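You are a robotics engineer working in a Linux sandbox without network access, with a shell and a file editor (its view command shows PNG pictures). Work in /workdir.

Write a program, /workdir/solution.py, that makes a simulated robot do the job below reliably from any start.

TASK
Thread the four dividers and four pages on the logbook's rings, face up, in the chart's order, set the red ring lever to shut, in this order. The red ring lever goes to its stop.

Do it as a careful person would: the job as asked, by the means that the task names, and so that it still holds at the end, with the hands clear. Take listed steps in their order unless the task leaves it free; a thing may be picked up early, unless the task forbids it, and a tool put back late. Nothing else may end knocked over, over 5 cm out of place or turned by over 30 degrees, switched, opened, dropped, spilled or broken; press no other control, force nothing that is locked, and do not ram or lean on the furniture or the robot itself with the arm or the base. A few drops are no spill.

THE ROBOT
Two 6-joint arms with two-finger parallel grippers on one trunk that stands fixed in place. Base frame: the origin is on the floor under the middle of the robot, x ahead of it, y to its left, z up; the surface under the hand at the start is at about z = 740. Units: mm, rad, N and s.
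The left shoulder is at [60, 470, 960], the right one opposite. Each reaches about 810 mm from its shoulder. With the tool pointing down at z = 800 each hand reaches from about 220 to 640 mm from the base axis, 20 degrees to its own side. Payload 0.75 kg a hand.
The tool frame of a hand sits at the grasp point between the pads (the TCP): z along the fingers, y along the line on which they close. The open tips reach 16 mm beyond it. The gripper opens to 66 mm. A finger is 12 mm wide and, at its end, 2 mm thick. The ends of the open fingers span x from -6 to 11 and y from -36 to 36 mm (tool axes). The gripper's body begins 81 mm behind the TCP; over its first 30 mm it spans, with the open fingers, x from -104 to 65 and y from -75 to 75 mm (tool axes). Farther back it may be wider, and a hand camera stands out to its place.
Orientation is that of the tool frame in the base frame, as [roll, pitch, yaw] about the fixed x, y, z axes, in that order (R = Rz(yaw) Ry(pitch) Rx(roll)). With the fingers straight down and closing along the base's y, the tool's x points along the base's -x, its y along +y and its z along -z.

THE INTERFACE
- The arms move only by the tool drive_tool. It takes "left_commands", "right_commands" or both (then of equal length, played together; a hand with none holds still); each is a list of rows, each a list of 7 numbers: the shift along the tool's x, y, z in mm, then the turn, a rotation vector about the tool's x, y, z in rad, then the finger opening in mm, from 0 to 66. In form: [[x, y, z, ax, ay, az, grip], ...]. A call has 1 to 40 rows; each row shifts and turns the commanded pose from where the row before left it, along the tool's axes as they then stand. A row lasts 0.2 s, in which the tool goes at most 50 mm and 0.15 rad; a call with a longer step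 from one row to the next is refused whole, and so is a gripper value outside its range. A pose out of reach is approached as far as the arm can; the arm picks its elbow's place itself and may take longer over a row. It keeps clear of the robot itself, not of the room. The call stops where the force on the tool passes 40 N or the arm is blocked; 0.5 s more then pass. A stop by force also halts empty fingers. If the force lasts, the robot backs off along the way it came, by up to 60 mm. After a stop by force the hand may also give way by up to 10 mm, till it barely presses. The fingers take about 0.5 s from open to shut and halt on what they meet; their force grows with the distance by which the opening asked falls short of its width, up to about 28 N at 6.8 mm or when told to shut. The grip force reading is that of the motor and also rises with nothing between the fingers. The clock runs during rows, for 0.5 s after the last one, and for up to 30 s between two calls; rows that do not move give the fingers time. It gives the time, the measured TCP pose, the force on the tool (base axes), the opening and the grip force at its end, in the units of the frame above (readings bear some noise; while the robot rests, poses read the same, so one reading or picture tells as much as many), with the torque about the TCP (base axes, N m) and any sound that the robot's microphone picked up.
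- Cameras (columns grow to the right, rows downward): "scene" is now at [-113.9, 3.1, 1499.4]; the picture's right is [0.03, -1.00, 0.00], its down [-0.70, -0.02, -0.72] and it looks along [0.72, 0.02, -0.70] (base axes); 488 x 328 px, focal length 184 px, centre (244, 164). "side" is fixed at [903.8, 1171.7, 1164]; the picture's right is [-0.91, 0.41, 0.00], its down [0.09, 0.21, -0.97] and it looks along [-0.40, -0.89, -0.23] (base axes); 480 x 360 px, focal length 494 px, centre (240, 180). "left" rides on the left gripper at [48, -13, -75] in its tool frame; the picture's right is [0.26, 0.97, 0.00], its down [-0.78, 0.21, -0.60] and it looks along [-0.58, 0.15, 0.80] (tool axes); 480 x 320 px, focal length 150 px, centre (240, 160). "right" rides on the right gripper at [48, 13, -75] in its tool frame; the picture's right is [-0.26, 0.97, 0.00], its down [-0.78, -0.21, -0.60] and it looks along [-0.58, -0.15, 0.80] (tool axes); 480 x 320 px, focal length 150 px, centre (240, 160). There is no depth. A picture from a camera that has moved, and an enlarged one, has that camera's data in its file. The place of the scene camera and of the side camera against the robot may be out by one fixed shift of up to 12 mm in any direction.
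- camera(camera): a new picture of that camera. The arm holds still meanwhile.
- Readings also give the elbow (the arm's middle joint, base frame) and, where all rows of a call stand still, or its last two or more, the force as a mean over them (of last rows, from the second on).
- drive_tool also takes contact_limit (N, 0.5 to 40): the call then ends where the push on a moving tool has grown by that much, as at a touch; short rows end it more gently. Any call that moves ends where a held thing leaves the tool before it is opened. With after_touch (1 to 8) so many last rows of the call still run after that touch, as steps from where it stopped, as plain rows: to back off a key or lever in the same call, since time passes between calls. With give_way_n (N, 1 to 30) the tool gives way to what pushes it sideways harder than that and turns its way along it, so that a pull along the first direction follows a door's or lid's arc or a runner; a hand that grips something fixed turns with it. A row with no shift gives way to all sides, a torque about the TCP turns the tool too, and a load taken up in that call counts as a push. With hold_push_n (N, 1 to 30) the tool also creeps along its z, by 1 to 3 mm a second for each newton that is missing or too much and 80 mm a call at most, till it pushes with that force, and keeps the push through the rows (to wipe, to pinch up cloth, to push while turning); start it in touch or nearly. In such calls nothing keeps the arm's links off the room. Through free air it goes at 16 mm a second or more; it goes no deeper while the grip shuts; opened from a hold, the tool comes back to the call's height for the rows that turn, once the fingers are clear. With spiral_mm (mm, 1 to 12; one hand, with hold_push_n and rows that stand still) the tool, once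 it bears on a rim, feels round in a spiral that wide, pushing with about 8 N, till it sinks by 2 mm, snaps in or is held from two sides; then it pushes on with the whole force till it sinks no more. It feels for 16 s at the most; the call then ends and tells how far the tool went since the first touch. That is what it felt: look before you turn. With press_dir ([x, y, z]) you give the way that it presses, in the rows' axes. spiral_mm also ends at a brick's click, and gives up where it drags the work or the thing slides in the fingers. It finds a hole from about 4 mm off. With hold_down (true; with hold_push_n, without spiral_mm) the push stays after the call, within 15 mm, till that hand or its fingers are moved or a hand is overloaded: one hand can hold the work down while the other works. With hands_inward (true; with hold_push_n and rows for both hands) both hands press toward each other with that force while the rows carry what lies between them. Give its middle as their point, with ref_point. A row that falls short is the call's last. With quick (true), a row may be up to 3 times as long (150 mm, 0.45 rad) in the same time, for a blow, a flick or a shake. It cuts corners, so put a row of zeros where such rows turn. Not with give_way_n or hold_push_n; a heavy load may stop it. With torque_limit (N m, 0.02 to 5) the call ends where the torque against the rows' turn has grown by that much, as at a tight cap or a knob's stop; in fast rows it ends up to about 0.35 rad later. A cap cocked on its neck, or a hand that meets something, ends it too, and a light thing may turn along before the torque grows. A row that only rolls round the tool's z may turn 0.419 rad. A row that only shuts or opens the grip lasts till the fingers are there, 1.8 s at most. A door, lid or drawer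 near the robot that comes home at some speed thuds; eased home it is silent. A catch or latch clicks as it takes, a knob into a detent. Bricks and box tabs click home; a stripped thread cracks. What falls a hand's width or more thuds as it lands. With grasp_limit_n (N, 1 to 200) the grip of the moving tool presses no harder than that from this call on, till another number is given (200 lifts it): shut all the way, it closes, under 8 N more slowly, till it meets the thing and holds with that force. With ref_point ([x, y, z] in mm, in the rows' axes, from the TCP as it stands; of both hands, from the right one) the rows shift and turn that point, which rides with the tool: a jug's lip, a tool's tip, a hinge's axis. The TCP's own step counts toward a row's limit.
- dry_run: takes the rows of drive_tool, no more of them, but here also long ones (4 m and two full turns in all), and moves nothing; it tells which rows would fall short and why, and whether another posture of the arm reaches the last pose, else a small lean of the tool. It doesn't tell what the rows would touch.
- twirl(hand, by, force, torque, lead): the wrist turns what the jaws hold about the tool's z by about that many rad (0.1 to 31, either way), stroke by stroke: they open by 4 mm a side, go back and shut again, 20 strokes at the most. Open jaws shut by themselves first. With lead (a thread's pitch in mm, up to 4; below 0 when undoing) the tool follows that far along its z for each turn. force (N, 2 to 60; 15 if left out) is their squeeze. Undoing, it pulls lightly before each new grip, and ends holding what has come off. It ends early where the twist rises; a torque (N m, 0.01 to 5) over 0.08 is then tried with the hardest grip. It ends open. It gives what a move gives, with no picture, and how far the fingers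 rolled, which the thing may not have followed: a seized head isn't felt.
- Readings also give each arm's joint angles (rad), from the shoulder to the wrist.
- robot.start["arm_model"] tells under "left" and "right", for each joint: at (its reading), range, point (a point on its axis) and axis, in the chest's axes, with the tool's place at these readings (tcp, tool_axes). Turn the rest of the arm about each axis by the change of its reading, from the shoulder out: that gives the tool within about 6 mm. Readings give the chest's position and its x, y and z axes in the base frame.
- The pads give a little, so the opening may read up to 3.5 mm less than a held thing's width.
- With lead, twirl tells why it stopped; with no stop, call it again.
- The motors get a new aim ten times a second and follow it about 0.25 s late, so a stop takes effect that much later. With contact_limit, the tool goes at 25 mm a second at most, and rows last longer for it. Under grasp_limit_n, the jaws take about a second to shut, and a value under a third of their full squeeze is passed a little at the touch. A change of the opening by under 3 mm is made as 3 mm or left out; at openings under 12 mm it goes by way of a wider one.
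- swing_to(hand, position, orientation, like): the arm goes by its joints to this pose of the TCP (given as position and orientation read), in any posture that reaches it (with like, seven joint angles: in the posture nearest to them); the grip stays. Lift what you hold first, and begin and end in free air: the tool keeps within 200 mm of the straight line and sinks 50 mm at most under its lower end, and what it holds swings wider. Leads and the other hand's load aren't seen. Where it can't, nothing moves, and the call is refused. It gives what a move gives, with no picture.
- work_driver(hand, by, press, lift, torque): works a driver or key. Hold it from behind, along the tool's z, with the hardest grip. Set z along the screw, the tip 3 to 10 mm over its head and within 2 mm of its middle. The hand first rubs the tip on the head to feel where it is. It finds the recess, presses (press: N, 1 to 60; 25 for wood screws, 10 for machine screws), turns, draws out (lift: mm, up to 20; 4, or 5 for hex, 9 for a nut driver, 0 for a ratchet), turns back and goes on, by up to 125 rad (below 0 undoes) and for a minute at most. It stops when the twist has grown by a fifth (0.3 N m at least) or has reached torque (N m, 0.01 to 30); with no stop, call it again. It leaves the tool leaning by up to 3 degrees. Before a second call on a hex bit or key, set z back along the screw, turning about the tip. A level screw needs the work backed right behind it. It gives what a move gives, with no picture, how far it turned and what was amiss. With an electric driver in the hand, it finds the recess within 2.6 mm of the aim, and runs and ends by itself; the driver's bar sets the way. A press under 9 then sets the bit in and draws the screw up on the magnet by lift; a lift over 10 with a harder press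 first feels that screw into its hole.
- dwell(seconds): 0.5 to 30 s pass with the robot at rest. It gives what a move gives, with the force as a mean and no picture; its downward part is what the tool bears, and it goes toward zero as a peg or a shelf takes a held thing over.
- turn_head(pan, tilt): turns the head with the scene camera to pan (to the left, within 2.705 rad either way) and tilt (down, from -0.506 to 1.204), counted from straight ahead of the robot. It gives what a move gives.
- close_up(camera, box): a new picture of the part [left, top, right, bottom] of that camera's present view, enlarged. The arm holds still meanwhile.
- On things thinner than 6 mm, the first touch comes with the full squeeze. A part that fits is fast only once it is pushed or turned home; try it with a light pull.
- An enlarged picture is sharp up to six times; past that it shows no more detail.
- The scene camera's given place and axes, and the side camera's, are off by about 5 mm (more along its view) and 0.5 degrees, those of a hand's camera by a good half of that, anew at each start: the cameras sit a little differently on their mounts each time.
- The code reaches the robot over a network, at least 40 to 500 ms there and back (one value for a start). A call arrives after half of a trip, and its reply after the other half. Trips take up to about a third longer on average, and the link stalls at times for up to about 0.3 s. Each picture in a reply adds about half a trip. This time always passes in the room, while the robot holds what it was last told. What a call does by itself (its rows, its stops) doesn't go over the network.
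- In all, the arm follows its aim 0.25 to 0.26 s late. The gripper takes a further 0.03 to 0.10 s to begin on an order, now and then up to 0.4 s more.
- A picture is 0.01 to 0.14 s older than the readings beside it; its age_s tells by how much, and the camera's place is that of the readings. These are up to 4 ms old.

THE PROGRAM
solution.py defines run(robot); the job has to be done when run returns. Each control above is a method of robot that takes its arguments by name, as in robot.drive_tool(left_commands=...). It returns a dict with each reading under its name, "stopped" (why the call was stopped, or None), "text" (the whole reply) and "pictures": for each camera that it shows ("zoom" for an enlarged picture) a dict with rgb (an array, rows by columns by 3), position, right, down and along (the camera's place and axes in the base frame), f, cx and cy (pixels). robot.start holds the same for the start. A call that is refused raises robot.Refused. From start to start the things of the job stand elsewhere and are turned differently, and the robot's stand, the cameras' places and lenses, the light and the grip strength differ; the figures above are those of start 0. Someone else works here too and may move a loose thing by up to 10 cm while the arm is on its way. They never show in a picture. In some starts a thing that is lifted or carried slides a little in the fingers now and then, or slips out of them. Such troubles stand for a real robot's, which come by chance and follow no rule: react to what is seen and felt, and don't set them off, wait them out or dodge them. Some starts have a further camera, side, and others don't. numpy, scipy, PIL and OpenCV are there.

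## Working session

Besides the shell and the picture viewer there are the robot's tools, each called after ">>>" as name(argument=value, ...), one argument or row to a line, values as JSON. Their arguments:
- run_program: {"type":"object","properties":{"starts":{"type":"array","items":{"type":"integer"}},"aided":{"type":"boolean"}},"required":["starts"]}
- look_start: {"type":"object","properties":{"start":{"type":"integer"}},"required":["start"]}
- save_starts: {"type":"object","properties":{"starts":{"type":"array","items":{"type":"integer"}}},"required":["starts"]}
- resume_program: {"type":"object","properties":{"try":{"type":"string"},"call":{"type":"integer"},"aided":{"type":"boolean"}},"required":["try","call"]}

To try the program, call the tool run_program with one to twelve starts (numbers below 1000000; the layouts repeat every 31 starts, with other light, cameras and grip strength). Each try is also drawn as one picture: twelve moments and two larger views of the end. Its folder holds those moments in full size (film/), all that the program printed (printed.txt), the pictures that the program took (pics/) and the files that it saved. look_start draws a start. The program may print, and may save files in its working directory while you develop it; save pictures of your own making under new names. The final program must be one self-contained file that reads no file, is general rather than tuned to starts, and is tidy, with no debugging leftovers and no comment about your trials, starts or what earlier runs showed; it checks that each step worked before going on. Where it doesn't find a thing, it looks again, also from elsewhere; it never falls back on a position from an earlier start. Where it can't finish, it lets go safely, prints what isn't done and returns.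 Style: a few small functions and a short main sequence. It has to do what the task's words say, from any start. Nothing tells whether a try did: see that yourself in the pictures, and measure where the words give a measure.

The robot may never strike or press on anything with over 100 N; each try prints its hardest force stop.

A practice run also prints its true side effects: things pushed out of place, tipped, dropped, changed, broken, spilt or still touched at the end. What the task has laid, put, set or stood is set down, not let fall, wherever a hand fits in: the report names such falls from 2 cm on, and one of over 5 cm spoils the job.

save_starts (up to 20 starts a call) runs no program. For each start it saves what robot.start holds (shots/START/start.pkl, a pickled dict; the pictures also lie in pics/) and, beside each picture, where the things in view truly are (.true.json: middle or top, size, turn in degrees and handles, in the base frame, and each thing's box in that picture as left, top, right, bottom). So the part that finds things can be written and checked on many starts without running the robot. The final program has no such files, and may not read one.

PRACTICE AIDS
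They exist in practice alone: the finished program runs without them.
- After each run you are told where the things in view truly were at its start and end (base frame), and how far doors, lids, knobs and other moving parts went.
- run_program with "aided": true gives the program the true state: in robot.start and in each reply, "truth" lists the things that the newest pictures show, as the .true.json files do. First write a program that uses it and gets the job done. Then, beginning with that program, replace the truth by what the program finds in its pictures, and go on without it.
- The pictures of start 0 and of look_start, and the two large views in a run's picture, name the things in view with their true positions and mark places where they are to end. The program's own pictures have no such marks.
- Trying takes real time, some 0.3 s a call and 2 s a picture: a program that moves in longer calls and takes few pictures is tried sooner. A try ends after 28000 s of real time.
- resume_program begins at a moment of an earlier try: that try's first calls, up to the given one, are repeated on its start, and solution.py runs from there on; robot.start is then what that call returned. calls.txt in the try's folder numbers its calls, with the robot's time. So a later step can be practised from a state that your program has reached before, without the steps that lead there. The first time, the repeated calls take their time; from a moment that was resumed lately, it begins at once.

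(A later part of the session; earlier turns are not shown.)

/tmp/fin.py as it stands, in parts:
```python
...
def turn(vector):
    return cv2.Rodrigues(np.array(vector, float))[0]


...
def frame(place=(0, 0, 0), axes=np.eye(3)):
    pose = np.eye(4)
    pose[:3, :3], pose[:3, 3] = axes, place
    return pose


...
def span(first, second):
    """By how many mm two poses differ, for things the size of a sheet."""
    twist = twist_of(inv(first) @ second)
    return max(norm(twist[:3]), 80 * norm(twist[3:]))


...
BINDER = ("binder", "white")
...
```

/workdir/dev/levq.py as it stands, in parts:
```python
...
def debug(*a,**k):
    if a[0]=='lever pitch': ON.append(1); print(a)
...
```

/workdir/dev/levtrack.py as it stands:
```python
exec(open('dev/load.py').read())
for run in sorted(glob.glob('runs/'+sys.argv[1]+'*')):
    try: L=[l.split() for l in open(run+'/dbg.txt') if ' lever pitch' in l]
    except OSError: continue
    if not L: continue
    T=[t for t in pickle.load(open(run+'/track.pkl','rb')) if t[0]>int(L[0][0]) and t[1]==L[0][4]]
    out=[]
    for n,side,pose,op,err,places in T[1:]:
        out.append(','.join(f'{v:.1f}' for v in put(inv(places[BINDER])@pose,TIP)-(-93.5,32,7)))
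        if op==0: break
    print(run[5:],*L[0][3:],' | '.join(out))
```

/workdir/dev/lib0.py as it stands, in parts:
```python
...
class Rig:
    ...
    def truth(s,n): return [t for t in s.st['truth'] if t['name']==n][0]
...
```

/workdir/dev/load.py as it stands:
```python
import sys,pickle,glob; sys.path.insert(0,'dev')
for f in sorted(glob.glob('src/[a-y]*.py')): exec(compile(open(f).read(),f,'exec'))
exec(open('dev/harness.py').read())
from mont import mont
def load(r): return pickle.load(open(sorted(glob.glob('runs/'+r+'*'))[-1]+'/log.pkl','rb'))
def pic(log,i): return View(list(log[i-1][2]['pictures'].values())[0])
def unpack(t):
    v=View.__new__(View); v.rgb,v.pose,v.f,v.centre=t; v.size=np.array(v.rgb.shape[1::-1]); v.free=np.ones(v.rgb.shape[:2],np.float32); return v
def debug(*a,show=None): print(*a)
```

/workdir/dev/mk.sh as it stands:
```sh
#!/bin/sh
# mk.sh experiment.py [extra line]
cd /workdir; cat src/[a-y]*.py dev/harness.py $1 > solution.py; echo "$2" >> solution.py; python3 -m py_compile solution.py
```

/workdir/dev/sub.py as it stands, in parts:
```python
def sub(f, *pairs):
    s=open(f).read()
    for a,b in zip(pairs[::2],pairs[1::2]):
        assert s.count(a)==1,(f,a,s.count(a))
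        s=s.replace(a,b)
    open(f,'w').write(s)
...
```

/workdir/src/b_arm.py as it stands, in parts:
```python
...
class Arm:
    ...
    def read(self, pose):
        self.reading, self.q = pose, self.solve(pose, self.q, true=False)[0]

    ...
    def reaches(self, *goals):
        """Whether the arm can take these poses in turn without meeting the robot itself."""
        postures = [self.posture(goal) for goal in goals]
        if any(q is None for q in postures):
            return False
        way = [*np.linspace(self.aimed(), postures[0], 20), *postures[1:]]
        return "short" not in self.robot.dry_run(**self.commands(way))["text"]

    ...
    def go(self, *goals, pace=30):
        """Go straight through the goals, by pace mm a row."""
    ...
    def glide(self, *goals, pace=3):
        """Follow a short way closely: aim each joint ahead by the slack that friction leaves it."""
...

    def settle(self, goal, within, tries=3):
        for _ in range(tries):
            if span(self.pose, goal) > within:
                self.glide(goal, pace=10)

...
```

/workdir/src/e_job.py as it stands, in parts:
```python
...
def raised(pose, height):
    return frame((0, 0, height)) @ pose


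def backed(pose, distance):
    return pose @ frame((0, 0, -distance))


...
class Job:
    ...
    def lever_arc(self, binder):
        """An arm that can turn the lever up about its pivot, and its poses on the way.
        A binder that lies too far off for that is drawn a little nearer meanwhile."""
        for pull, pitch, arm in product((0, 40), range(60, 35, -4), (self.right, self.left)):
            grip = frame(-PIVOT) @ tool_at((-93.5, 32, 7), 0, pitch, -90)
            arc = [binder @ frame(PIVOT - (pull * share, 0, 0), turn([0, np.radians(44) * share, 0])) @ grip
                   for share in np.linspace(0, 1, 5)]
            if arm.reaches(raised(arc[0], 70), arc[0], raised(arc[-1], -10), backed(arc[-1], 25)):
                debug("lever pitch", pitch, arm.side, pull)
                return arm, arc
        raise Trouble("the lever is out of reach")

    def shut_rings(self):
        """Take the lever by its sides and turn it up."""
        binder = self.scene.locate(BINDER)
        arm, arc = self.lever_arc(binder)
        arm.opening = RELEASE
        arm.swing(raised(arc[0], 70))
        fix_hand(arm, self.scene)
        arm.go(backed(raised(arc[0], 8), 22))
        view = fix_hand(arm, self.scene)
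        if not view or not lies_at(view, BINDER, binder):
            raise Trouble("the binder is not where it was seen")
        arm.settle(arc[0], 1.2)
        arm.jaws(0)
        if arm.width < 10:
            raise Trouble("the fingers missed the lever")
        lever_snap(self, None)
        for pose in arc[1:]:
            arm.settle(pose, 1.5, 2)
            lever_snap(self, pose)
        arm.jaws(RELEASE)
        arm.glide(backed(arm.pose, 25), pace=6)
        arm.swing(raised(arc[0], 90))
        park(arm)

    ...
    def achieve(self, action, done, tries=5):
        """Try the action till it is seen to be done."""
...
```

```bash
cd /workdir && cat > dev/slackrule.py <<'EOF'
import pickle,numpy as np
np.set_printoptions(precision=1,suppress=True,linewidth=200)
D=pickle.load(open('cases/slack.pkl','rb'))
def test(g1,g2,back=0):
    E=[[] for _ in range(6)]
    for run,rows in D.items():
      for side in ('left','right'):
        S0=np.array([[3,22,5,6,8,3],[3,8,5,1,0,3]],float); S=S0.copy()
        for n,s,gl,q0,q,far,ld,op,cnt,_ in rows:
            if s!=side: continue
            if not gl:
                if abs(q-q0).max()>.3: S+=back*(S0-S)
                continue
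            for j in range(6):
                d=1e3*(q[j]-q0[j])
                if abs(d)>2:
                    w=np.sign(d); k=int(w>0); err=w*1e3*(far[j]-q[j])-S[k,j]; E[j].append(err)
                    S[k,j]+=g1*err; S[1-k,j]-=g2*err
    return np.array([np.sqrt(np.mean(np.square(e))) for e in E])
for a in ((0,0),(.2,0),(.5,0),(.5,0,1),(.5,.25),(.5,.4),(.7,.5),(.7,.6),(.9,.8),(.7,.6,.5),(.7,.6,1)): print(a,test(*a))
r=D['039_start592160']
for n,s,gl,q0,q,far,ld,op,cnt,aim in r[-45:]:
    if s=='right': print(n,'G' if gl else ' ',cnt,op,'dq',1e3*(q-q0),'e',1e3*(far-q))
EOF
python3 dev/slackrule.py
```

```text
(0, 0) [ 8.5  8.2  6.6 11.8  8.7 13.9]
(0.2, 0) [ 6.4  6.3  4.9 10.6  7.  11.7]
(0.5, 0) [ 6.2  5.8  4.8 10.4  6.7 11.6]
(0.5, 0, 1) [ 6.4  6.1  5.1  9.3  6.4 10.7]
(0.5, 0.25) [ 5.9  5.4  4.7  9.8  6.4 10.9]
(0.5, 0.4) [ 5.8  5.4  4.7  9.7  6.3 10.7]
(0.7, 0.5) [ 5.9  5.3  4.8  9.8  6.3 10.9]
(0.7, 0.6) [ 5.9  5.4  4.8  9.8  6.3 10.9]
(0.9, 0.8) [ 6.2  5.6  5.1 10.3  6.5 11.4]
(0.7, 0.6, 0.5) [ 5.6  5.5  4.8  9.   5.8 10.1]
(0.7, 0.6, 1) [ 5.7  5.7  4.9  9.1  5.9 10.2]
494   18 56.0 dq [ 413.1  731.9  235.3 1926.1 -116.2  444.2] e [-2.8 14.9 11.5  8.   7.1  1.4]
498   5 56.0 dq [ 188.4   24.9   -4.   283.1 -118.6 -101. ] e [-1.4  4.2 -0.5  1.   3.4  5.1]
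499   2 0.0 dq [ 0.8  1.8 -6.5 -1.5 -2.7  4.2] e [-2.2  2.4  6.   2.6  6.1  0.9]
502   13 0.0 dq [-545.  -236.9  -74.1 -951.6  -89.2 -981.6] e [-10.4 -26.8 -12.  -16.2   3.3  -1.2]
507   3 0.0 dq [ 137.8  149.4  -13.1  166.7 -137.6 -160.5] e [ -3.4  16.6  -4.9   5.6   2.8 -19.8]
511   3 0.0 dq [  -2.7   93.8  -37.7   73.5   88.7 -185.8] e [-7.5 13.4 -8.1 -2.7 10.4 -6.3]
512 G 8 0.0 dq [ -9.3  69.9 -11.2  22.9   9.4 -58.3] e [-9.9 13.1 -8.6 -6.8  9.2 -8.4]
515 G 5 0.0 dq [  7.4  35.8 -19.9  -1.4  -5.6  -7. ] e [ -5.8  12.2  -3.9   4.3   5.  -19.2]
516 G 4 0.0 dq [-3.8  0.4 -1.5  1.6  6.1 -5.8] e [ -9.2  -1.3  13.7   7.7   8.8 -19.6]
519 G 11 0.0 dq [-21.6  50.3  -3.4  10.   -0.8 -57. ] e [ -8.3  10.4  -1.3   2.    7.  -13.1]
522   2 12.0 dq [ 0.1  0.7  2.2  1.2  1.  -1.2] e [-5.7 -8.6  5.  -7.5  8.9  1.4]
525   2 30.0 dq [-0.6 -1.3  3.1 -0.3  1.4  5.5] e [-5.1 -7.3  1.9 -7.2  7.4 -4.1]
526 G 18 30.0 dq [  -3.  -100.6   60.8 -242.  -291.2  245.4] e [ -9.1 -22.    8.9  -9.9   8.  -10.7]
527   5 30.0 dq [ -52.9 -317.   -11.4 -273.6  176.5  393.9] e [ -6.8 -28.   -8.8  -9.1   6.6   7.6]
529   9 66.0 dq [  -92.8  -502.1  -121.5 -1022.5   478.6   483.6] e [-11.5  -8.7 -21.4 -11.4  11.   -7.3]
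534   14 30.0 dq [1111.1  683.6  -64.3 -718.8 -695.1 1680.6] e [ -1.9  -6.5  10.7   9.2 -23.7  -9.6]
536   2 30.0 dq [ 23.9  86.4  29.5 -95.8 -85.5 150.5] e [  1.9   0.2  11.8  17.7 -11.5 -16. ]
538 G 7 30.0 dq [-28.4  87.1  -6.7 -61.2 -53.8  53. ] e [ -3.6   1.9  -4.4   7.9 -12.7  -8. ]
539 G 4 30.0 dq [ 2.6 -0.4 -2.5  1.6 -0.4 -6.4] e [ -1.7 -32.3   1.5  20.6 -17.  -24.6]
540 G 4 30.0 dq [ -0.5  -1.2  -0.2  11.3   0.  -12.7] e [  0.2 -35.7  11.8  18.2 -21.4 -17.9]
541   2 0.0 dq [ 0.4  0.5 -2.1 -0.8  2.8  1.9] e [ -1.7 -19.1   6.9  12.2 -13.6  -9.8]
543 G 14 0.0 dq [ -88.8  -17.3  -69.3  374.     9.1 -411.2] e [ -1.2 -39.2  -1.1  21.8  -8.  -17.8]
544 G 4 0.0 dq [ 2.4  0.4 -0.6 -1.9 -7.6 13. ] e [  1.4 -42.9  14.4  27.2 -17.3 -12.6]
546 G 12 0.0 dq [ -84.4   18.4  -97.3  322.7  114.4 -342.7] e [ -2.4  -0.2  -0.1  24.4   1.9 -27.4]
547 G 4 0.0 dq [ -0.5  -0.7  -0.6   0.7  -7.2 -12. ] e [  1.8 -41.3  15.7  24.5 -16.7 -20.1]
549 G 9 0.0 dq [ -78.    48.5 -120.3  221.5  166.9 -228. ] e [ -3.7   1.1  -1.6  23.    8.3 -19.5]
551 G 9 0.0 dq [ -71.2   85.5 -150.9  150.6  199.6 -143.9] e [ -4.7  -2.8   1.4  21.4  11.6 -15.3]
552 G 4 0.0 dq [ -1.3   0.2   1.5 -10.2   4.8   7.8] e [ -4.1 -40.1  15.5   6.3   9.2  -1.5]
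554   2 30.0 dq [-1.1  0.  -0.6  4.  -0.2 -0.8] e [ -0.6 -22.8   9.   14.4  -3.6 -10.2]
555 G 8 30.0 dq [ -8.5 -28.  -30.1 -11.1  68.2  11.1] e [ -4.7 -40.9   0.5   6.3   4.7  -6.1]
556   8 30.0 dq [ 331.8 -283.5  430.1 -866.2 -378.7  863.7] e [  1.8 -41.   18.6   1.2 -12.7   1.7]
557   14 66.0 dq [-1109.6  -675.7    66.3   667.8   661.6 -1615.7] e [-10.4 -11.8  -1.8  -0.1  12.  -15.3]
```

```bash
cd /workdir && cat > dev/slackrule2.py <<'EOF'
import pickle,numpy as np
np.set_printoptions(precision=1,suppress=True,linewidth=200)
D=pickle.load(open('cases/slack.pkl','rb'))
def test(g1,g2,g3,g4,lim=.3,back=0):
    E=[[] for _ in range(6)];F=[[] for _ in range(6)]
    for run,rows in D.items():
      for side in ('left','right'):
        S0=np.array([[3,22,5,6,8,3],[3,8,5,1,0,3]],float); S=S0.copy(); was=False
        for n,s,gl,q0,q,far,ld,op,cnt,_ in rows:
            if s!=side: continue
            if not gl and abs(q-q0).max()>.3: S+=back*(S0-S)
            for j in range(6):
                d=1e3*(q[j]-q0[j])
                if abs(d)>2 and gl or 10<abs(d)<lim*1e3:
                    w=np.sign(d); k=int(w>0); err=w*1e3*(far[j]-q[j])-S[k,j]
                    if gl: (E if was else F)[j].append(err)
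                    S[k,j]+=(g1 if gl else g3)*err; S[1-k,j]-=(g2 if gl else g4)*err
            was=gl
    return [np.array([np.sqrt(np.mean(np.square(e))) for e in X]) for X in (F,E)]
for a in ((.5,0,0,0),(.7,.5,0,0),(.7,.5,0,0,.3,.7),(.7,.5,.5,.4),(.7,.5,.5,.5),(.7,.5,.5,.5,9),(.7,.5,.3,.3,9),(.7,.5,.5,.5,.3,.7),(.5,.3,.5,.3,9)): print(a,*test(*a))
EOF
python3 dev/slackrule2.py
```

```text
(0.5, 0, 0, 0) [ 7.2  7.1  5.4 12.   8.3 12.8] [ 5.7  4.9  4.5  9.8  5.8 11.1]
(0.7, 0.5, 0, 0) [ 7.3  6.9  5.6 11.8  8.6 13.5] [5.1 4.1 4.3 8.9 4.8 9.6]
(0.7, 0.5, 0, 0, 0.3, 0.7) [ 6.9  7.1  5.7 10.3  7.6 11.6] [5.  4.3 4.2 8.2 4.7 9.3]
(0.7, 0.5, 0.5, 0.4) [ 6.2  5.3  5.3  9.   6.  11. ] [4.9 4.  4.3 8.4 4.4 9.3]
(0.7, 0.5, 0.5, 0.5) [ 6.1  5.5  5.3  9.1  5.9 10.9] [4.9 4.1 4.3 8.4 4.5 9.3]
(0.7, 0.5, 0.5, 0.5, 9) [6.2 5.5 5.1 8.7 5.4 9.5] [5.1 4.2 4.3 8.3 4.4 9.1]
(0.7, 0.5, 0.3, 0.3, 9) [6.3 5.5 5.1 8.9 5.9 9.8] [5.1 4.1 4.2 8.3 4.5 9.1]
(0.7, 0.5, 0.5, 0.5, 0.3, 0.7) [ 6.5  6.   5.1  8.9  5.9 10.4] [4.9 4.3 4.2 8.1 4.5 9.2]
(0.5, 0.3, 0.5, 0.3, 9) [6.2 5.4 5.5 9.2 5.9 9.6] [5.3 4.1 4.4 8.  4.7 9.1]
```

```bash
cd /workdir && cp -r src old/src_a && python3 - <<'EOF'
exec(open('dev/sub.py').read())
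sub('src/b_arm.py','''    def settle(self, goal, within, tries=3):
        for _ in range(tries):
            if span(self.pose, goal) > within:
                self.glide(goal, pace=10)''','''    def settle(self, goal, within, tries=3, pace=10):
        for _ in range(tries):
            if span(self.pose, goal) > within:
                self.glide(goal, pace=pace)''')
sub('src/e_job.py','''        """An arm that can turn the lever up about its pivot, and its poses on the way.
''','''        """An arm that can turn the lever up about its pivot, its way there and its poses in the turn.
''')
sub('src/e_job.py','''            if arm.reaches(raised(arc[0], 70), arc[0], raised(arc[-1], -10), backed(arc[-1], 25)):
                debug("lever pitch", pitch, arm.side, pull)
                return arm, arc
''','''            way = [frame(binder[:3, :3] @ (-gap, 0, .6 * gap)) @ arc[0] for gap in (32, 18, 8, 0)]
            if arm.reaches(raised(arc[0], 70), way[0], arc[0], raised(arc[-1], -10), backed(arc[-1], 25)):
                debug("lever pitch", pitch, arm.side, pull)
                return arm, way, arc
''')
sub('src/e_job.py','(-93.5, 32, 7)','(-94.5, 32, 7.5)')
sub('src/e_job.py','arm, arc = self.lever_arc(binder)','arm, way, arc = self.lever_arc(binder)')
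sub('src/e_job.py','arm.go(backed(raised(arc[0], 8), 22))','arm.go(way[0])')
sub('src/e_job.py','''        arm.settle(arc[0], 1.2)
''','''        for pose in way[1:]:  # creep up on it, because the sheets' corners lie just beyond
            arm.settle(pose, 1.5, pace=2)
''')
EOF
cat dev/sub.py; sed -i 's/(-93.5,32,7)/(-94.5,32,7.5)/' dev/levtrack.py
cat > dev/e18.py <<'EOF'
SNAP = False
def lever_snap(job, goal):
    r = job.left.robot; B = job.places[BINDER]
    r.camera(camera='scene')
    if r.truth: debug('lever', r.truth['red ring lever'].get('now'), r.truth['logbook binder']['centre'], r.truth['logbook binder']['yaw'])
def exp(robot):
    job = Job(robot)
    job.achieve(job.look_around, lambda: job.order)
    job.scene.places = job.places = {BINDER: job.places[BINDER]}
    lever_snap(job, None)
    job.achieve(job.shut_rings, job.rings_are_shut)
EOF
sh dev/mk.sh dev/e18.py
python3 - <<'EOF'
import glob,json
out={}
for d in glob.glob('/workdir/shots/*'):
    for f in glob.glob(d+'/pics/*scene*.true.json')[:1]:
        T=json.load(open(f)); T=T if isinstance(T,list) else T.get('things',T)
        for t in T:
            if t['name']=='logbook binder': out[int(d.split('/')[-1])%31]=(t['centre'][:2],t['yaw'])
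print(sorted(out.items(),key=lambda k:k[1]))
EOF
```

```text
def sub(f, *pairs):
    s=open(f).read()
    for a,b in zip(pairs[::2],pairs[1::2]):
        assert s.count(a)==1,(f,a,s.count(a))
        s=s.replace(a,b)
    open(f,'w').write(s)
def between(f, a, b, new):
    s=open(f).read(); i=s.index(a); j=s.index(b,i) if b else len(s)
    open(f,'w').write(s[:i]+new+s[j:])
[(10, ([418.0, -182.0], -91.0)), (29, ([426.0, -180.0], -93.0)), (21, ([426.0, -118.0], -81.0)), (27, ([436.0, -127.0], -95.0)), (6, ([437.0, -65.0], -101.0)), (20, ([439.0, -184.0], -94.0)), (4, ([439.0, -72.0], -100.0)), (17, ([440.0, -111.0], -88.0)), (30, ([441.0, -75.0], -93.0)), (9, ([446.0, -87.0], -93.0)), (24, ([450.0, -68.0], -75.0)), (5, ([450.0, -63.0], -97.0)), (25, ([451.0, -72.0], -85.0)), (28, ([452.0, -61.0], -85.0)), (15, ([455.0, -124.0], -93.0)), (0, ([457.0, -108.0], -90.0)), (11, ([457.0, -63.0], -95.0)), (1, ([458.0, -73.0], -97.0)), (14, ([458.0, -71.0], -100.0)), (2, ([459.0, -68.0], -94.0)), (7, ([473.0, -83.0], -95.0)), (8, ([480.0, -75.0], -84.0)), (13, ([485.0, -135.0], -89.0)), (23, ([489.0, -88.0], -92.0)), (19, ([492.0, -67.0], -99.0)), (18, ([503.0, -70.0], -79.0)), (22, ([509.0, -63.0], -85.0)), (26, ([510.0, -69.0], -107.0)), (3, ([510.0, -64.0], -88.0)), (16, ([516.0, -63.0], -89.0)), (12, ([517.0, -75.0], -90.0))]
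```

>>> run_program(
  starts=[10,29,52,47,43,57,1266,3],
  aided=true,
)

```text
start 10: the program ran to its end; ended at 60 s after 50 calls; force stops 0; side effects: none; picture: runs/046_start10/film.png
truly, at the start (base frame, mm): blue divider middle [548.0, 171.0, 786.0], turned -85.0 degrees; shut down page middle [380.0, -354.0, 762.0], its own corners [[295.0, -304.0, 761.0], [294.0, -412.0, 762.0], [465.0, -412.0, 762.0], [465.0, -304.0, 762.0]], 100% lying open; green divider middle [545.0, -516.0, 786.0], turned -88.0 degrees; cameras page middle [380.0, 336.0, 762.0], its own corners [[295.0, 386.0, 761.0], [295.0, 278.0, 761.0], [465.0, 278.0, 762.0], [465.0, 386.0, 762.0]], 100% lying open; yellow divider middle [560.0, 341.0, 786.0], turned -96.0 degrees; batteries page middle [380.0, -488.0, 762.0], its own corners [[295.0, -438.0, 761.0], [295.0, -546.0, 761.0], [465.0, -546.0, 762.0], [465.0, -438.0, 762.0]], 100% lying open; red divider middle [568.0, -350.0, 786.0], turned -90.0 degrees; start up page middle [380.0, 202.0, 762.0], its own corners [[295.0, 252.0, 761.0], [295.0, 144.0, 761.0], [465.0, 144.0, 762.0], [465.0, 252.0, 762.0]], 100% lying open; logbook binder middle [418.0, -182.0, 756.0], turned -91.0 degrees; red ring lever middle [333.0, -116.0, 751.0], turned to 45.0 degrees (shut 0.0, open 45.0); logbook front cover middle [423.0, 23.0, 741.0], turned to -0.0 degrees (shut 90.0, open 0.0); logbook ring bow middle [420.0, -105.0, 774.0], turned to 45.0 degrees (shut 0.0, open 45.0); logbook spine middle [421.0, -79.0, 741.0], turned to -0.0 degrees (shut 90.0, open 0.0)
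truly, at the end (base frame, mm): blue divider middle [548.0, 171.0, 786.0], turned -85.0 degrees; shut down page middle [380.0, -354.0, 762.0], its own corners [[295.0, -304.0, 761.0], [294.0, -412.0, 762.0], [465.0, -412.0, 762.0], [465.0, -304.0, 762.0]], 100% lying open; green divider middle [545.0, -516.0, 786.0], turned -88.0 degrees; cameras page middle [380.0, 336.0, 762.0], its own corners [[295.0, 386.0, 761.0], [295.0, 278.0, 761.0], [465.0, 278.0, 762.0], [465.0, 386.0, 762.0]], 100% lying open; yellow divider middle [560.0, 341.0, 786.0], turned -96.0 degrees; batteries page middle [380.0, -488.0, 762.0], its own corners [[295.0, -438.0, 761.0], [295.0, -546.0, 761.0], [465.0, -546.0, 762.0], [465.0, -438.0, 762.0]], 100% lying open; red divider middle [568.0, -350.0, 786.0], turned -90.0 degrees; start up page middle [380.0, 202.0, 762.0], its own corners [[295.0, 252.0, 761.0], [295.0, 144.0, 761.0], [465.0, 144.0, 762.0], [465.0, 252.0, 762.0]], 100% lying open; logbook binder middle [418.0, -181.0, 756.0], turned -91.0 degrees; red ring lever middle [341.0, -116.0, 761.0], turned to -0.0 degrees (shut 0.0, open 45.0); logbook ring bow middle [419.0, -128.0, 775.0], turned to -0.0 degrees (shut 0.0, open 45.0)
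truly, parts that move: red ring lever turns from 0 (shut) to 45 (open) degrees: 45 at the start, -0 to 45 on the way, -0 at the end; logbook front cover turns from 90 (shut) to 0 (open) degrees: -0 at the start, -0 to 0.5 on the way, -0 at the end; logbook ring bow turns from 0 (shut) to 45 (open) degrees: 45 at the start, -0 to 45 on the way, -0 at the end; logbook spine turns from 90 (shut) to 0 (open) degrees: -0 at the start, -0.5 to 0.1 on the way, -0 at the end

start 29: the program ran to its end; ended at 70 s after 52 calls; force stops 0; side effects: none; picture: runs/046_start29/film.png
truly, at the start (base frame, mm): blue divider middle [546.0, 164.0, 786.0], turned -91.0 degrees; shut down page middle [380.0, -354.0, 762.0], its own corners [[295.0, -304.0, 761.0], [294.0, -412.0, 762.0], [465.0, -412.0, 762.0], [465.0, -304.0, 762.0]], 100% lying open; green divider middle [562.0, -509.0, 786.0], turned -85.0 degrees; cameras page middle [380.0, 336.0, 762.0], its own corners [[295.0, 386.0, 761.0], [295.0, 278.0, 761.0], [465.0, 278.0, 762.0], [465.0, 386.0, 762.0]], 100% lying open; yellow divider middle [566.0, 341.0, 786.0], turned -93.0 degrees; batteries page middle [380.0, -488.0, 762.0], its own corners [[295.0, -438.0, 761.0], [295.0, -546.0, 761.0], [465.0, -546.0, 762.0], [465.0, -438.0, 762.0]], 100% lying open; red divider middle [568.0, -350.0, 786.0], turned -90.0 degrees; start up page middle [380.0, 202.0, 762.0], its own corners [[295.0, 252.0, 761.0], [295.0, 144.0, 761.0], [465.0, 144.0, 762.0], [465.0, 252.0, 762.0]], 100% lying open; logbook binder middle [426.0, -180.0, 756.0], turned -93.0 degrees; red ring lever middle [342.0, -111.0, 751.0], turned to 45.0 degrees (shut 0.0, open 45.0); logbook ring bow middle [430.0,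 -103.0, 774.0], turned to 45.0 degrees (shut 0.0, open 45.0); logbook front cover middle [436.0, 25.0, 741.0], turned to -0.0 degrees (shut 90.0, open 0.0); logbook spine middle [431.0, -77.0, 741.0], turned to -0.0 degrees (shut 90.0, open 0.0)
truly, at the end (base frame, mm): blue divider middle [546.0, 164.0, 786.0], turned -91.0 degrees; shut down page middle [380.0, -354.0, 762.0], its own corners [[295.0, -304.0, 761.0], [294.0, -412.0, 762.0], [465.0, -412.0, 762.0], [465.0, -304.0, 762.0]], 100% lying open; green divider middle [562.0, -509.0, 786.0], turned -85.0 degrees; cameras page middle [380.0, 336.0, 762.0], its own corners [[295.0, 386.0, 761.0], [295.0, 278.0, 761.0], [465.0, 278.0, 762.0], [465.0, 386.0, 762.0]], 100% lying open; yellow divider middle [566.0, 341.0, 786.0], turned -93.0 degrees; batteries page middle [380.0, -488.0, 762.0], its own corners [[295.0, -438.0, 761.0], [295.0, -546.0, 761.0], [465.0, -546.0, 762.0], [465.0, -438.0, 762.0]], 100% lying open; red divider middle [568.0, -350.0, 786.0], turned -90.0 degrees; start up page middle [380.0, 202.0, 762.0], its own corners [[295.0, 252.0, 761.0], [295.0, 144.0, 761.0], [465.0, 144.0, 762.0], [465.0, 252.0, 762.0]], 100% lying open; logbook binder middle [422.0, -176.0, 756.0], turned -93.0 degrees; red ring lever middle [347.0, -108.0, 761.0], turned to -0.0 degrees (shut 0.0, open 45.0); logbook ring bow middle [425.0, -123.0, 775.0], turned to -0.0 degrees (shut 0.0, open 45.0)
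truly, parts that move: red ring lever turns from 0 (shut) to 45 (open) degrees: 45 at the start, -0 to 45 on the way, -0 at the end; logbook ring bow turns from 0 (shut) to 45 (open) degrees: 45 at the start, -0 to 45 on the way, -0 at the end; logbook front cover turns from 90 (shut) to 0 (open) degrees: -0 at the start, -0 to 2.5 on the way, -0 at the end; logbook spine turns from 90 (shut) to 0 (open) degrees: -0 at the start, -3 to -0 on the way, -0 at the end

start 52: the program ran to its end; ended at 73 s after 51 calls; force stops 0; side effects: none; picture: runs/046_start52/film.png
truly, at the start (base frame, mm): blue divider middle [558.0, 231.0, 786.0], turned -86.0 degrees; shut down page middle [380.0, -304.0, 762.0], its own corners [[294.0, -254.0, 761.0], [294.0, -362.0, 762.0], [465.0, -362.0, 762.0], [465.0, -254.0, 762.0]], 100% lying open; green divider middle [555.0, -461.0, 786.0], turned -85.0 degrees; cameras page middle [380.0, 386.0, 762.0], its own corners [[295.0, 436.0, 761.0], [295.0, 328.0, 761.0], [466.0, 328.0, 762.0], [466.0, 436.0, 762.0]], 100% lying open; yellow divider middle [545.0, 391.0, 786.0], turned -95.0 degrees; batteries page middle [380.0, -438.0, 762.0], its own corners [[294.0, -388.0, 761.0], [294.0, -496.0, 761.0], [465.0, -496.0, 762.0], [465.0, -388.0, 762.0]], 100% lying open; red divider middle [568.0, -300.0, 786.0], turned -90.0 degrees; start up page middle [380.0, 252.0, 762.0], its own corners [[295.0, 302.0, 761.0], [295.0, 194.0, 761.0], [466.0, 194.0, 762.0], [466.0, 302.0, 762.0]], 100% lying open; logbook binder middle [426.0, -118.0, 756.0], turned -81.0 degrees; red ring lever middle [330.0, -69.0, 751.0], turned to 45.0 degrees (shut 0.0, open 45.0); logbook front cover middle [393.0, 85.0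, 741.0], turned to -0.0 degrees (shut 90.0, open 0.0); logbook ring bow middle [413.0, -42.0, 774.0], turned to 45.0 degrees (shut 0.0, open 45.0); logbook spine middle [409.0, -16.0, 741.0], turned to -0.0 degrees (shut 90.0, open 0.0)
truly, at the end (base frame, mm): blue divider middle [558.0, 231.0, 786.0], turned -86.0 degrees; shut down page middle [380.0, -304.0, 762.0], its own corners [[294.0, -254.0, 761.0], [294.0, -362.0, 762.0], [465.0, -362.0, 762.0], [465.0, -254.0, 762.0]], 100% lying open; green divider middle [555.0, -461.0, 786.0], turned -85.0 degrees; cameras page middle [380.0, 386.0, 762.0], its own corners [[295.0, 436.0, 761.0], [295.0, 328.0, 761.0], [466.0, 328.0, 762.0], [466.0, 436.0, 762.0]], 100% lying open; yellow divider middle [545.0, 391.0, 786.0], turned -95.0 degrees; batteries page middle [380.0, -438.0, 762.0], its own corners [[294.0, -388.0, 761.0], [294.0, -496.0, 761.0], [465.0, -496.0, 762.0], [465.0, -388.0, 762.0]], 100% lying open; red divider middle [568.0, -300.0, 786.0], turned -90.0 degrees; start up page middle [380.0, 252.0, 762.0], its own corners [[295.0, 302.0, 761.0], [295.0, 194.0, 761.0], [466.0, 194.0, 762.0], [466.0, 302.0, 762.0]], 100% lying open; logbook binder middle [427.0, -118.0, 756.0], turned -81.0 degrees; red ring lever middle [340.0, -67.0, 761.0], turned to -0.0 degrees (shut 0.0, open 45.0)
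truly, parts that move: red ring lever turns from 0 (shut) to 45 (open) degrees: 45 at the start, -0 to 45 on the way, -0 at the end; logbook front cover turns from 90 (shut) to 0 (open) degrees: -0 at the start, -0 to 0.9 on the way, -0 at the end; logbook ring bow turns from 0 (shut) to 45 (open) degrees: 45 at the start, -0 to 45 on the way, -0 at the end; logbook spine turns from 90 (shut) to 0 (open) degrees: -0 at the start, -1.2 to -0 on the way, -0 at the end

start 47: the program ran to its end; ended at 68 s after 50 calls; force stops 0; side effects: none; picture: runs/046_start47/film.png
truly, at the start (base frame, mm): blue divider middle [553.0, 269.0, 786.0], turned -97.0 degrees; shut down page middle [380.0, -254.0, 762.0], its own corners [[294.0, -204.0, 761.0], [294.0, -312.0, 762.0], [465.0, -312.0, 762.0], [465.0, -204.0, 762.0]], 100% lying open; green divider middle [547.0, -413.0, 786.0], turned -90.0 degrees; cameras page middle [380.0, 436.0, 762.0], its own corners [[295.0, 486.0, 761.0], [295.0, 378.0, 761.0], [466.0, 378.0, 762.0], [466.0, 486.0, 762.0]], 100% lying open; yellow divider middle [545.0, 444.0, 786.0], turned -85.0 degrees; batteries page middle [380.0, -388.0, 762.0], its own corners [[294.0, -338.0, 761.0], [294.0, -446.0, 761.0], [465.0, -446.0, 762.0], [465.0, -338.0, 762.0]], 100% lying open; red divider middle [568.0, -250.0, 786.0], turned -90.0 degrees; start up page middle [380.0, 302.0, 762.0], its own corners [[295.0, 352.0, 761.0], [295.0, 244.0, 761.0], [466.0, 244.0, 762.0], [466.0, 352.0, 762.0]], 100% lying open; logbook binder middle [516.0, -63.0, 756.0], turned -89.0 degrees; red ring lever middle [429.0, 0.0, 751.0], turned to 45.0 degrees (shut 0.0, open 45.0); logbook ring bow middle [515.0, 14.0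, 774.0], turned to 45.0 degrees (shut 0.0, open 45.0); logbook front cover middle [514.0, 142.0, 741.0], turned to -0.0 degrees (shut 90.0, open 0.0); logbook spine middle [515.0, 40.0, 741.0], turned to -0.0 degrees (shut 90.0, open 0.0)
truly, at the end (base frame, mm): blue divider middle [553.0, 269.0, 786.0], turned -97.0 degrees; shut down page middle [380.0, -254.0, 762.0], its own corners [[294.0, -204.0, 761.0], [294.0, -312.0, 762.0], [465.0, -312.0, 762.0], [465.0, -204.0, 762.0]], 100% lying open; green divider middle [547.0, -413.0, 786.0], turned -90.0 degrees; cameras page middle [380.0, 436.0, 762.0], its own corners [[295.0, 486.0, 761.0], [295.0, 378.0, 761.0], [466.0, 378.0, 762.0], [466.0, 486.0, 762.0]], 100% lying open; yellow divider middle [545.0, 444.0, 786.0], turned -85.0 degrees; batteries page middle [380.0, -388.0, 762.0], its own corners [[294.0, -338.0, 761.0], [294.0, -446.0, 761.0], [465.0, -446.0, 762.0], [465.0, -338.0, 762.0]], 100% lying open; red divider middle [568.0, -250.0, 786.0], turned -90.0 degrees; start up page middle [380.0, 302.0, 762.0], its own corners [[295.0, 352.0, 761.0], [295.0, 244.0, 761.0], [466.0, 244.0, 762.0], [466.0, 352.0, 762.0]], 100% lying open; logbook binder middle [518.0, -64.0, 756.0], turned -90.0 degrees; red ring lever middle [439.0, 0.0, 761.0], turned to -0.0 degrees (shut 0.0, open 45.0)
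truly, parts that move: red ring lever turns from 0 (shut) to 45 (open) degrees: 45 at the start, -0 to 45 on the way, -0 at the end; logbook ring bow turns from 0 (shut) to 45 (open) degrees: 45 at the start, -0 to 45 on the way, -0 at the end; logbook front cover turns from 90 (shut) to 0 (open) degrees: -0 at the start, -0 to 0.8 on the way, -0 at the end; logbook spine turns from 90 (shut) to 0 (open) degrees: -0 at the start, -0.8 to -0 on the way, -0 at the end

start 43: the program ran to its end; ended at 68 s after 52 calls; force stops 0; side effects: none; picture: runs/046_start43/film.png
truly, at the start (base frame, mm): blue divider middle [568.0, 290.0, 786.0], turned -90.0 degrees; shut down page middle [380.0, -254.0, 762.0], its own corners [[294.0, -204.0, 761.0], [294.0, -312.0, 762.0], [465.0, -312.0, 762.0], [465.0, -204.0, 762.0]], 100% lying open; green divider middle [549.0, -404.0, 786.0], turned -92.0 degrees; cameras page middle [380.0, 436.0, 762.0], its own corners [[295.0, 486.0, 761.0], [295.0, 378.0, 761.0], [466.0, 378.0, 762.0], [466.0, 486.0, 762.0]], 100% lying open; yellow divider middle [550.0, 443.0, 786.0], turned -97.0 degrees; batteries page middle [380.0, -388.0, 762.0], its own corners [[294.0, -338.0, 761.0], [294.0, -446.0, 761.0], [465.0, -446.0, 762.0], [465.0, -338.0, 762.0]], 100% lying open; red divider middle [568.0, -250.0, 786.0], turned -90.0 degrees; start up page middle [380.0, 302.0, 762.0], its own corners [[295.0, 352.0, 761.0], [295.0, 244.0, 761.0], [466.0, 244.0, 762.0], [466.0, 352.0, 762.0]], 100% lying open; logbook binder middle [517.0, -75.0, 756.0], turned -90.0 degrees; red ring lever middle [430.0, -10.0, 751.0], turned to 45.0 degrees (shut 0.0, open 45.0); logbook front cover middle [517.0,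 131.0, 741.0], turned to -0.0 degrees (shut 90.0, open 0.0); logbook ring bow middle [517.0, 2.0, 774.0], turned to 45.0 degrees (shut 0.0, open 45.0); logbook spine middle [517.0, 28.0, 741.0], turned to -0.0 degrees (shut 90.0, open 0.0)
truly, at the end (base frame, mm): blue divider middle [568.0, 290.0, 786.0], turned -90.0 degrees; shut down page middle [380.0, -254.0, 762.0], its own corners [[294.0, -204.0, 761.0], [294.0, -312.0, 762.0], [465.0, -312.0, 762.0], [465.0, -204.0, 762.0]], 100% lying open; green divider middle [549.0, -404.0, 786.0], turned -92.0 degrees; cameras page middle [380.0, 436.0, 762.0], its own corners [[295.0, 486.0, 761.0], [295.0, 378.0, 761.0], [466.0, 378.0, 762.0], [466.0, 486.0, 762.0]], 100% lying open; yellow divider middle [550.0, 443.0, 786.0], turned -97.0 degrees; batteries page middle [380.0, -388.0, 762.0], its own corners [[294.0, -338.0, 761.0], [294.0, -446.0, 761.0], [465.0, -446.0, 762.0], [465.0, -338.0, 762.0]], 100% lying open; red divider middle [568.0, -250.0, 786.0], turned -90.0 degrees; start up page middle [380.0, 302.0, 762.0], its own corners [[295.0, 352.0, 761.0], [295.0, 244.0, 761.0], [466.0, 244.0, 762.0], [466.0, 352.0, 762.0]], 100% lying open; logbook binder middle [514.0, -73.0, 756.0], turned -91.0 degrees; red ring lever middle [436.0, -8.0, 761.0], turned to -0.0 degrees (shut 0.0, open 45.0)
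truly, parts that move: red ring lever turns from 0 (shut) to 45 (open) degrees: 45 at the start, -0 to 45 on the way, -0 at the end; logbook front cover turns from 90 (shut) to 0 (open) degrees: -0 at the start, -0 to 0.3 on the way, -0 at the end; logbook ring bow turns from 0 (shut) to 45 (open) degrees: 45 at the start, -0 to 45 on the way, -0 at the end; logbook spine turns from 90 (shut) to 0 (open) degrees: -0 at the start, -0.4 to 0.1 on the way, -0 at the end

start 57: the program ran to its end; ended at 68 s after 49 calls; force stops 0; side effects: none; picture: runs/046_start57/film.png
truly, at the start (base frame, mm): blue divider middle [554.0, 263.0, 786.0], turned -91.0 degrees; shut down page middle [380.0, -254.0, 762.0], its own corners [[294.0, -204.0, 761.0], [294.0, -312.0, 762.0], [465.0, -312.0, 762.0], [465.0, -204.0, 762.0]], 100% lying open; green divider middle [555.0, -408.0, 786.0], turned -85.0 degrees; cameras page middle [380.0, 436.0, 762.0], its own corners [[295.0, 486.0, 761.0], [295.0, 378.0, 761.0], [466.0, 378.0, 762.0], [466.0, 486.0, 762.0]], 100% lying open; yellow divider middle [541.0, 449.0, 786.0], turned -86.0 degrees; batteries page middle [380.0, -388.0, 762.0], its own corners [[294.0, -338.0, 761.0], [294.0, -446.0, 761.0], [465.0, -446.0, 762.0], [465.0, -338.0, 762.0]], 100% lying open; red divider middle [568.0, -250.0, 786.0], turned -90.0 degrees; start up page middle [380.0, 302.0, 762.0], its own corners [[295.0, 352.0, 761.0], [295.0, 244.0, 761.0], [466.0, 244.0, 762.0], [466.0, 352.0, 762.0]], 100% lying open; logbook binder middle [510.0, -69.0, 756.0], turned -107.0 degrees; red ring lever middle [445.0, 18.0, 751.0], turned to 45.0 degrees (shut 0.0, open 45.0); logbook front cover middle [570.0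, 128.0, 741.0], turned to -0.0 degrees (shut 90.0, open 0.0); logbook ring bow middle [532.0, 5.0, 774.0], turned to 45.0 degrees (shut 0.0, open 45.0); logbook spine middle [540.0, 30.0, 741.0], turned to -0.0 degrees (shut 90.0, open 0.0)
truly, at the end (base frame, mm): blue divider middle [554.0, 263.0, 786.0], turned -91.0 degrees; shut down page middle [380.0, -254.0, 762.0], its own corners [[294.0, -204.0, 761.0], [294.0, -312.0, 762.0], [465.0, -312.0, 762.0], [465.0, -204.0, 762.0]], 100% lying open; green divider middle [555.0, -408.0, 786.0], turned -85.0 degrees; cameras page middle [380.0, 436.0, 762.0], its own corners [[295.0, 486.0, 761.0], [295.0, 378.0, 761.0], [466.0, 378.0, 762.0], [466.0, 486.0, 762.0]], 100% lying open; yellow divider middle [541.0, 449.0, 786.0], turned -86.0 degrees; batteries page middle [380.0, -388.0, 762.0], its own corners [[294.0, -338.0, 761.0], [294.0, -446.0, 761.0], [465.0, -446.0, 762.0], [465.0, -338.0, 762.0]], 100% lying open; red divider middle [568.0, -250.0, 786.0], turned -90.0 degrees; start up page middle [380.0, 302.0, 762.0], its own corners [[295.0, 352.0, 761.0], [295.0, 244.0, 761.0], [466.0, 244.0, 762.0], [466.0, 352.0, 762.0]], 100% lying open; logbook binder middle [510.0, -68.0, 756.0], turned -108.0 degrees; red ring lever middle [455.0, 17.0, 761.0], turned to -0.0 degrees (shut 0.0, open 45.0)
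truly, parts that move: red ring lever turns from 0 (shut) to 45 (open) degrees: 45 at the start, -0 to 45 on the way, -0 at the end; logbook front cover turns from 90 (shut) to 0 (open) degrees: -0 at the start, -0.1 to -0 on the way, -0 at the end; logbook ring bow turns from 0 (shut) to 45 (open) degrees: 45 at the start, -0 to 45 on the way, -0 at the end; logbook spine turns from 90 (shut) to 0 (open) degrees: -0 at the start, -0.1 to 0.5 on the way, -0 at the end

start 1266: the program ran to its end; ended at 81 s after 50 calls; force stops 0; side effects: none; picture: runs/046_start1266/film.png
truly, at the start (base frame, mm): blue divider middle [554.0, 263.0, 786.0], turned -91.0 degrees; shut down page middle [380.0, -254.0, 762.0], its own corners [[294.0, -204.0, 761.0], [294.0, -312.0, 762.0], [465.0, -312.0, 762.0], [465.0, -204.0, 762.0]], 100% lying open; green divider middle [555.0, -408.0, 786.0], turned -85.0 degrees; cameras page middle [380.0, 436.0, 762.0], its own corners [[295.0, 486.0, 761.0], [295.0, 378.0, 761.0], [466.0, 378.0, 762.0], [466.0, 486.0, 762.0]], 100% lying open; yellow divider middle [541.0, 449.0, 786.0], turned -86.0 degrees; batteries page middle [380.0, -388.0, 762.0], its own corners [[294.0, -338.0, 761.0], [294.0, -446.0, 761.0], [465.0, -446.0, 762.0], [465.0, -338.0, 762.0]], 100% lying open; red divider middle [568.0, -250.0, 786.0], turned -90.0 degrees; start up page middle [380.0, 302.0, 762.0], its own corners [[295.0, 352.0, 761.0], [295.0, 244.0, 761.0], [466.0, 244.0, 762.0], [466.0, 352.0, 762.0]], 100% lying open; logbook binder middle [510.0, -69.0, 756.0], turned -107.0 degrees; red ring lever middle [445.0, 18.0, 751.0], turned to 45.0 degrees (shut 0.0, open 45.0); logbook ring bow middle [532.0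, 5.0, 774.0], turned to 45.0 degrees (shut 0.0, open 45.0); logbook spine middle [540.0, 30.0, 741.0], turned to -0.0 degrees (shut 90.0, open 0.0); logbook front cover middle [570.0, 128.0, 741.0], turned to -0.0 degrees (shut 90.0, open 0.0)
truly, at the end (base frame, mm): blue divider middle [554.0, 263.0, 786.0], turned -91.0 degrees; shut down page middle [380.0, -254.0, 762.0], its own corners [[294.0, -204.0, 761.0], [294.0, -312.0, 762.0], [465.0, -312.0, 762.0], [465.0, -204.0, 762.0]], 100% lying open; green divider middle [555.0, -408.0, 786.0], turned -85.0 degrees; cameras page middle [380.0, 436.0, 762.0], its own corners [[295.0, 486.0, 761.0], [295.0, 378.0, 761.0], [466.0, 378.0, 762.0], [466.0, 486.0, 762.0]], 100% lying open; yellow divider middle [541.0, 449.0, 786.0], turned -86.0 degrees; batteries page middle [380.0, -388.0, 762.0], its own corners [[294.0, -338.0, 761.0], [294.0, -446.0, 761.0], [465.0, -446.0, 762.0], [465.0, -338.0, 762.0]], 100% lying open; red divider middle [568.0, -250.0, 786.0], turned -90.0 degrees; start up page middle [380.0, 302.0, 762.0], its own corners [[295.0, 352.0, 761.0], [295.0, 244.0, 761.0], [466.0, 244.0, 762.0], [466.0, 352.0, 762.0]], 100% lying open; logbook binder middle [513.0, -68.0, 756.0], turned -108.0 degrees; red ring lever middle [458.0, 17.0, 761.0], turned to -0.0 degrees (shut 0.0, open 45.0)
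truly, parts that move: red ring lever turns from 0 (shut) to 45 (open) degrees: 45 at the start, -0 to 45 on the way, -0 at the end; logbook ring bow turns from 0 (shut) to 45 (open) degrees: 45 at the start, -0 to 45 on the way, -0 at the end; logbook spine turns from 90 (shut) to 0 (open) degrees: -0 at the start, -1.3 to 0.6 on the way, -0 at the end; logbook front cover turns from 90 (shut) to 0 (open) degrees: -0 at the start, -0 to 1.9 on the way, -0 at the end

start 3: the program ran to its end; ended at 64 s after 50 calls; force stops 0; side effects: none; picture: runs/046_start3/film.png
truly, at the start (base frame, mm): blue divider middle [565.0, 286.0, 786.0], turned -91.0 degrees; shut down page middle [380.0, -254.0, 762.0], its own corners [[295.0, -204.0, 761.0], [294.0, -312.0, 762.0], [465.0, -312.0, 762.0], [465.0, -204.0, 762.0]], 100% lying open; green divider middle [558.0, -407.0, 786.0], turned -91.0 degrees; cameras page middle [380.0, 436.0, 762.0], its own corners [[295.0, 486.0, 761.0], [295.0, 378.0, 761.0], [465.0, 378.0, 762.0], [465.0, 486.0, 762.0]], 100% lying open; yellow divider middle [564.0, 455.0, 786.0], turned -87.0 degrees; batteries page middle [380.0, -388.0, 762.0], its own corners [[295.0, -338.0, 761.0], [295.0, -446.0, 761.0], [465.0, -446.0, 762.0], [465.0, -338.0, 762.0]], 100% lying open; red divider middle [569.0, -247.0, 786.0], turned -91.0 degrees; start up page middle [380.0, 302.0, 762.0], its own corners [[295.0, 352.0, 761.0], [295.0, 244.0, 761.0], [465.0, 244.0, 762.0], [465.0, 352.0, 762.0]], 100% lying open; logbook binder middle [510.0, -64.0, 756.0], turned -88.0 degrees; red ring lever middle [420.0, -3.0, 751.0], turned to 45.0 degrees (shut 0.0, open 45.0); logbook ring bow middle [507.0, 13.0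, 774.0], turned to 45.0 degrees (shut 0.0, open 45.0); logbook spine middle [506.0, 39.0, 741.0], turned to -0.0 degrees (shut 90.0, open 0.0); logbook front cover middle [502.0, 141.0, 741.0], turned to -0.0 degrees (shut 90.0, open 0.0)
truly, at the end (base frame, mm): blue divider middle [565.0, 286.0, 786.0], turned -91.0 degrees; shut down page middle [380.0, -254.0, 762.0], its own corners [[295.0, -204.0, 761.0], [294.0, -312.0, 762.0], [465.0, -312.0, 762.0], [465.0, -204.0, 762.0]], 100% lying open; green divider middle [558.0, -407.0, 786.0], turned -91.0 degrees; cameras page middle [380.0, 436.0, 762.0], its own corners [[295.0, 486.0, 761.0], [295.0, 378.0, 761.0], [465.0, 378.0, 762.0], [465.0, 486.0, 762.0]], 100% lying open; yellow divider middle [564.0, 455.0, 786.0], turned -87.0 degrees; batteries page middle [380.0, -388.0, 762.0], its own corners [[295.0, -338.0, 761.0], [295.0, -446.0, 761.0], [465.0, -446.0, 762.0], [465.0, -338.0, 762.0]], 100% lying open; red divider middle [569.0, -247.0, 786.0], turned -91.0 degrees; start up page middle [380.0, 302.0, 762.0], its own corners [[295.0, 352.0, 761.0], [295.0, 244.0, 761.0], [465.0, 244.0, 762.0], [465.0, 352.0, 762.0]], 100% lying open; logbook binder middle [513.0, -67.0, 756.0], turned -87.0 degrees; red ring lever middle [431.0, -7.0, 761.0], turned to -0.0 degrees (shut 0.0, open 45.0)
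truly, parts that move: red ring lever turns from 0 (shut) to 45 (open) degrees: 45 at the start, -0 to 45 on the way, -0 at the end; logbook ring bow turns from 0 (shut) to 45 (open) degrees: 45 at the start, -0 to 45 on the way, -0 at the end; logbook spine turns from 90 (shut) to 0 (open) degrees: -0 at the start, -3 to -0 on the way, -0 at the end; logbook front cover turns from 90 (shut) to 0 (open) degrees: -0 at the start, -0 to 2.1 on the way, -0 at the end
```

```bash
cd /workdir && python3 dev/levtrack.py 046; for r in runs/046*; do echo $r $(grep -E " lever [0-9]" $r/dbg.txt | head -2 | cut -d' ' -f3-) $(grep -E "fix|target|TROUBLE" $r/dbg.txt | tail -2 | cut -d' ' -f2-); done
```

```text
046_start10 60 right 0 -25.6,0.8,24.6 | -16.0,-2.4,10.2 | -16.3,-0.7,10.9 | -15.8,0.3,11.1 | -6.6,0.5,4.4 | -6.4,-0.3,4.4 | -7.9,-0.1,3.5 | 0.8,-0.0,0.4 | 0.6,-0.1,0.4
046_start1266 44 left 0 -26.5,-0.3,28.0 | -15.7,-2.7,13.6 | -18.4,-0.7,10.5 | -7.6,0.8,4.8 | 0.8,-0.5,1.6 | 0.1,-0.0,-0.1 | 0.4,-0.3,0.2
046_start29 60 right 0 -25.4,1.4,27.2 | -14.9,-1.5,10.1 | -16.4,0.5,10.1 | -15.9,-0.9,10.3 | -6.6,-0.9,4.5 | -6.5,0.2,4.7 | 1.8,0.5,0.9 | 1.7,0.2,-0.2 | 2.7,-0.2,0.8 | 2.4,-0.1,0.8
046_start3 48 right 0 -24.9,-1.9,29.7 | -16.4,-0.1,11.5 | -16.7,-0.1,11.3 | -6.2,-1.2,4.9 | -7.1,-1.7,4.7 | -7.2,0.7,5.8 | 0.4,0.1,0.0 | 0.5,0.3,0.1
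046_start43 44 right 0 -28.8,3.8,28.0 | -16.4,1.5,12.4 | -17.3,1.0,11.2 | -7.2,0.1,6.7 | -7.2,0.5,5.5 | 0.2,1.1,1.8 | -0.5,0.8,0.9 | -0.0,1.0,1.5
046_start47 44 left 0 -27.4,-1.0,27.7 | -16.9,-1.0,12.3 | -17.3,-0.6,11.8 | -6.6,-1.9,6.5 | -8.0,-0.1,3.9 | -1.2,0.4,0.3 | -1.2,0.3,0.5
046_start52 60 right 0 -26.3,2.7,27.1 | -16.0,1.5,13.4 | -16.7,0.3,10.9 | -6.8,1.1,5.8 | -6.9,1.0,5.7 | -7.1,-0.2,5.5 | 0.7,0.6,0.2 | 1.2,0.3,0.4
046_start57 44 left 0 -26.3,0.5,28.1 | -17.2,0.3,12.1 | -8.6,-0.2,5.2 | 1.3,-1.3,0.8 | 1.0,-0.8,0.6 | 0.9,-0.7,0.8
runs/046_start10 45.0 [418.0, -182.0, 756.0] -91.0 45.0 [418.0, -182.0, 756.0] -91.0 fix right [ 0.9 -0.5 -0.5 -0.1 0.2 -0. ] 0.9 119 128 target 0.93 [ 0. 0. -0.]
runs/046_start1266 45.0 [510.0, -69.0, 756.0] -107.0 45.0 [510.0, -68.0, 757.0] -107.0 fix left [ 1.2 -0.1 0.5 0. 0.3 0. ] 0.7 186 190 target 0.98 [-0. 0. -0.]
runs/046_start29 45.0 [426.0, -180.0, 756.0] -93.0 45.0 [425.0, -179.0, 756.0] -93.0 fix right [-1.4 -0.9 -0.1 0. -0. 0. ] 0.9 133 140 target 0.96 [-0. 0. -0.]
runs/046_start3 45.0 [510.0, -64.0, 756.0] -88.0 45.0 [510.0, -64.0, 756.0] -88.0 fix right [0.6 1.3 0.2 0.1 0.3 0. ] 1.4 148 162 target 0.92 [ 0. -0. 0.]
runs/046_start43 45.0 [517.0, -75.0, 756.0] -90.0 45.0 [517.0, -74.0, 756.0] -91.0 fix right [-0.8 -0.1 -0.5 -0.1 -0.1 -0. ] 0.5 172 183 target 0.94 [-0. -0. -0.]
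runs/046_start47 45.0 [516.0, -63.0, 756.0] -89.0 45.0 [516.0, -63.0, 756.0] -90.0 fix left [-0.3 0.7 1.4 0.2 0.1 0. ] 1.4 183 192 target 0.95 [0. 0. 0.]
runs/046_start52 45.0 [426.0, -118.0, 756.0] -81.0 45.0 [427.0, -118.0, 756.0] -81.0 fix right [ 0.1 0.1 0. -0.1 0.2 -0. ] 0.5 139 150 target 0.92 [-0. -0. -0.]
runs/046_start57 45.0 [510.0, -69.0, 756.0] -107.0 45.0 [510.0, -69.0, 756.0] -107.0 fix left [ 0.1 -2.7 -0. 0.3 0. -0. ] 1.2 191 196 target 0.97 [-0. 0. -0.]
```

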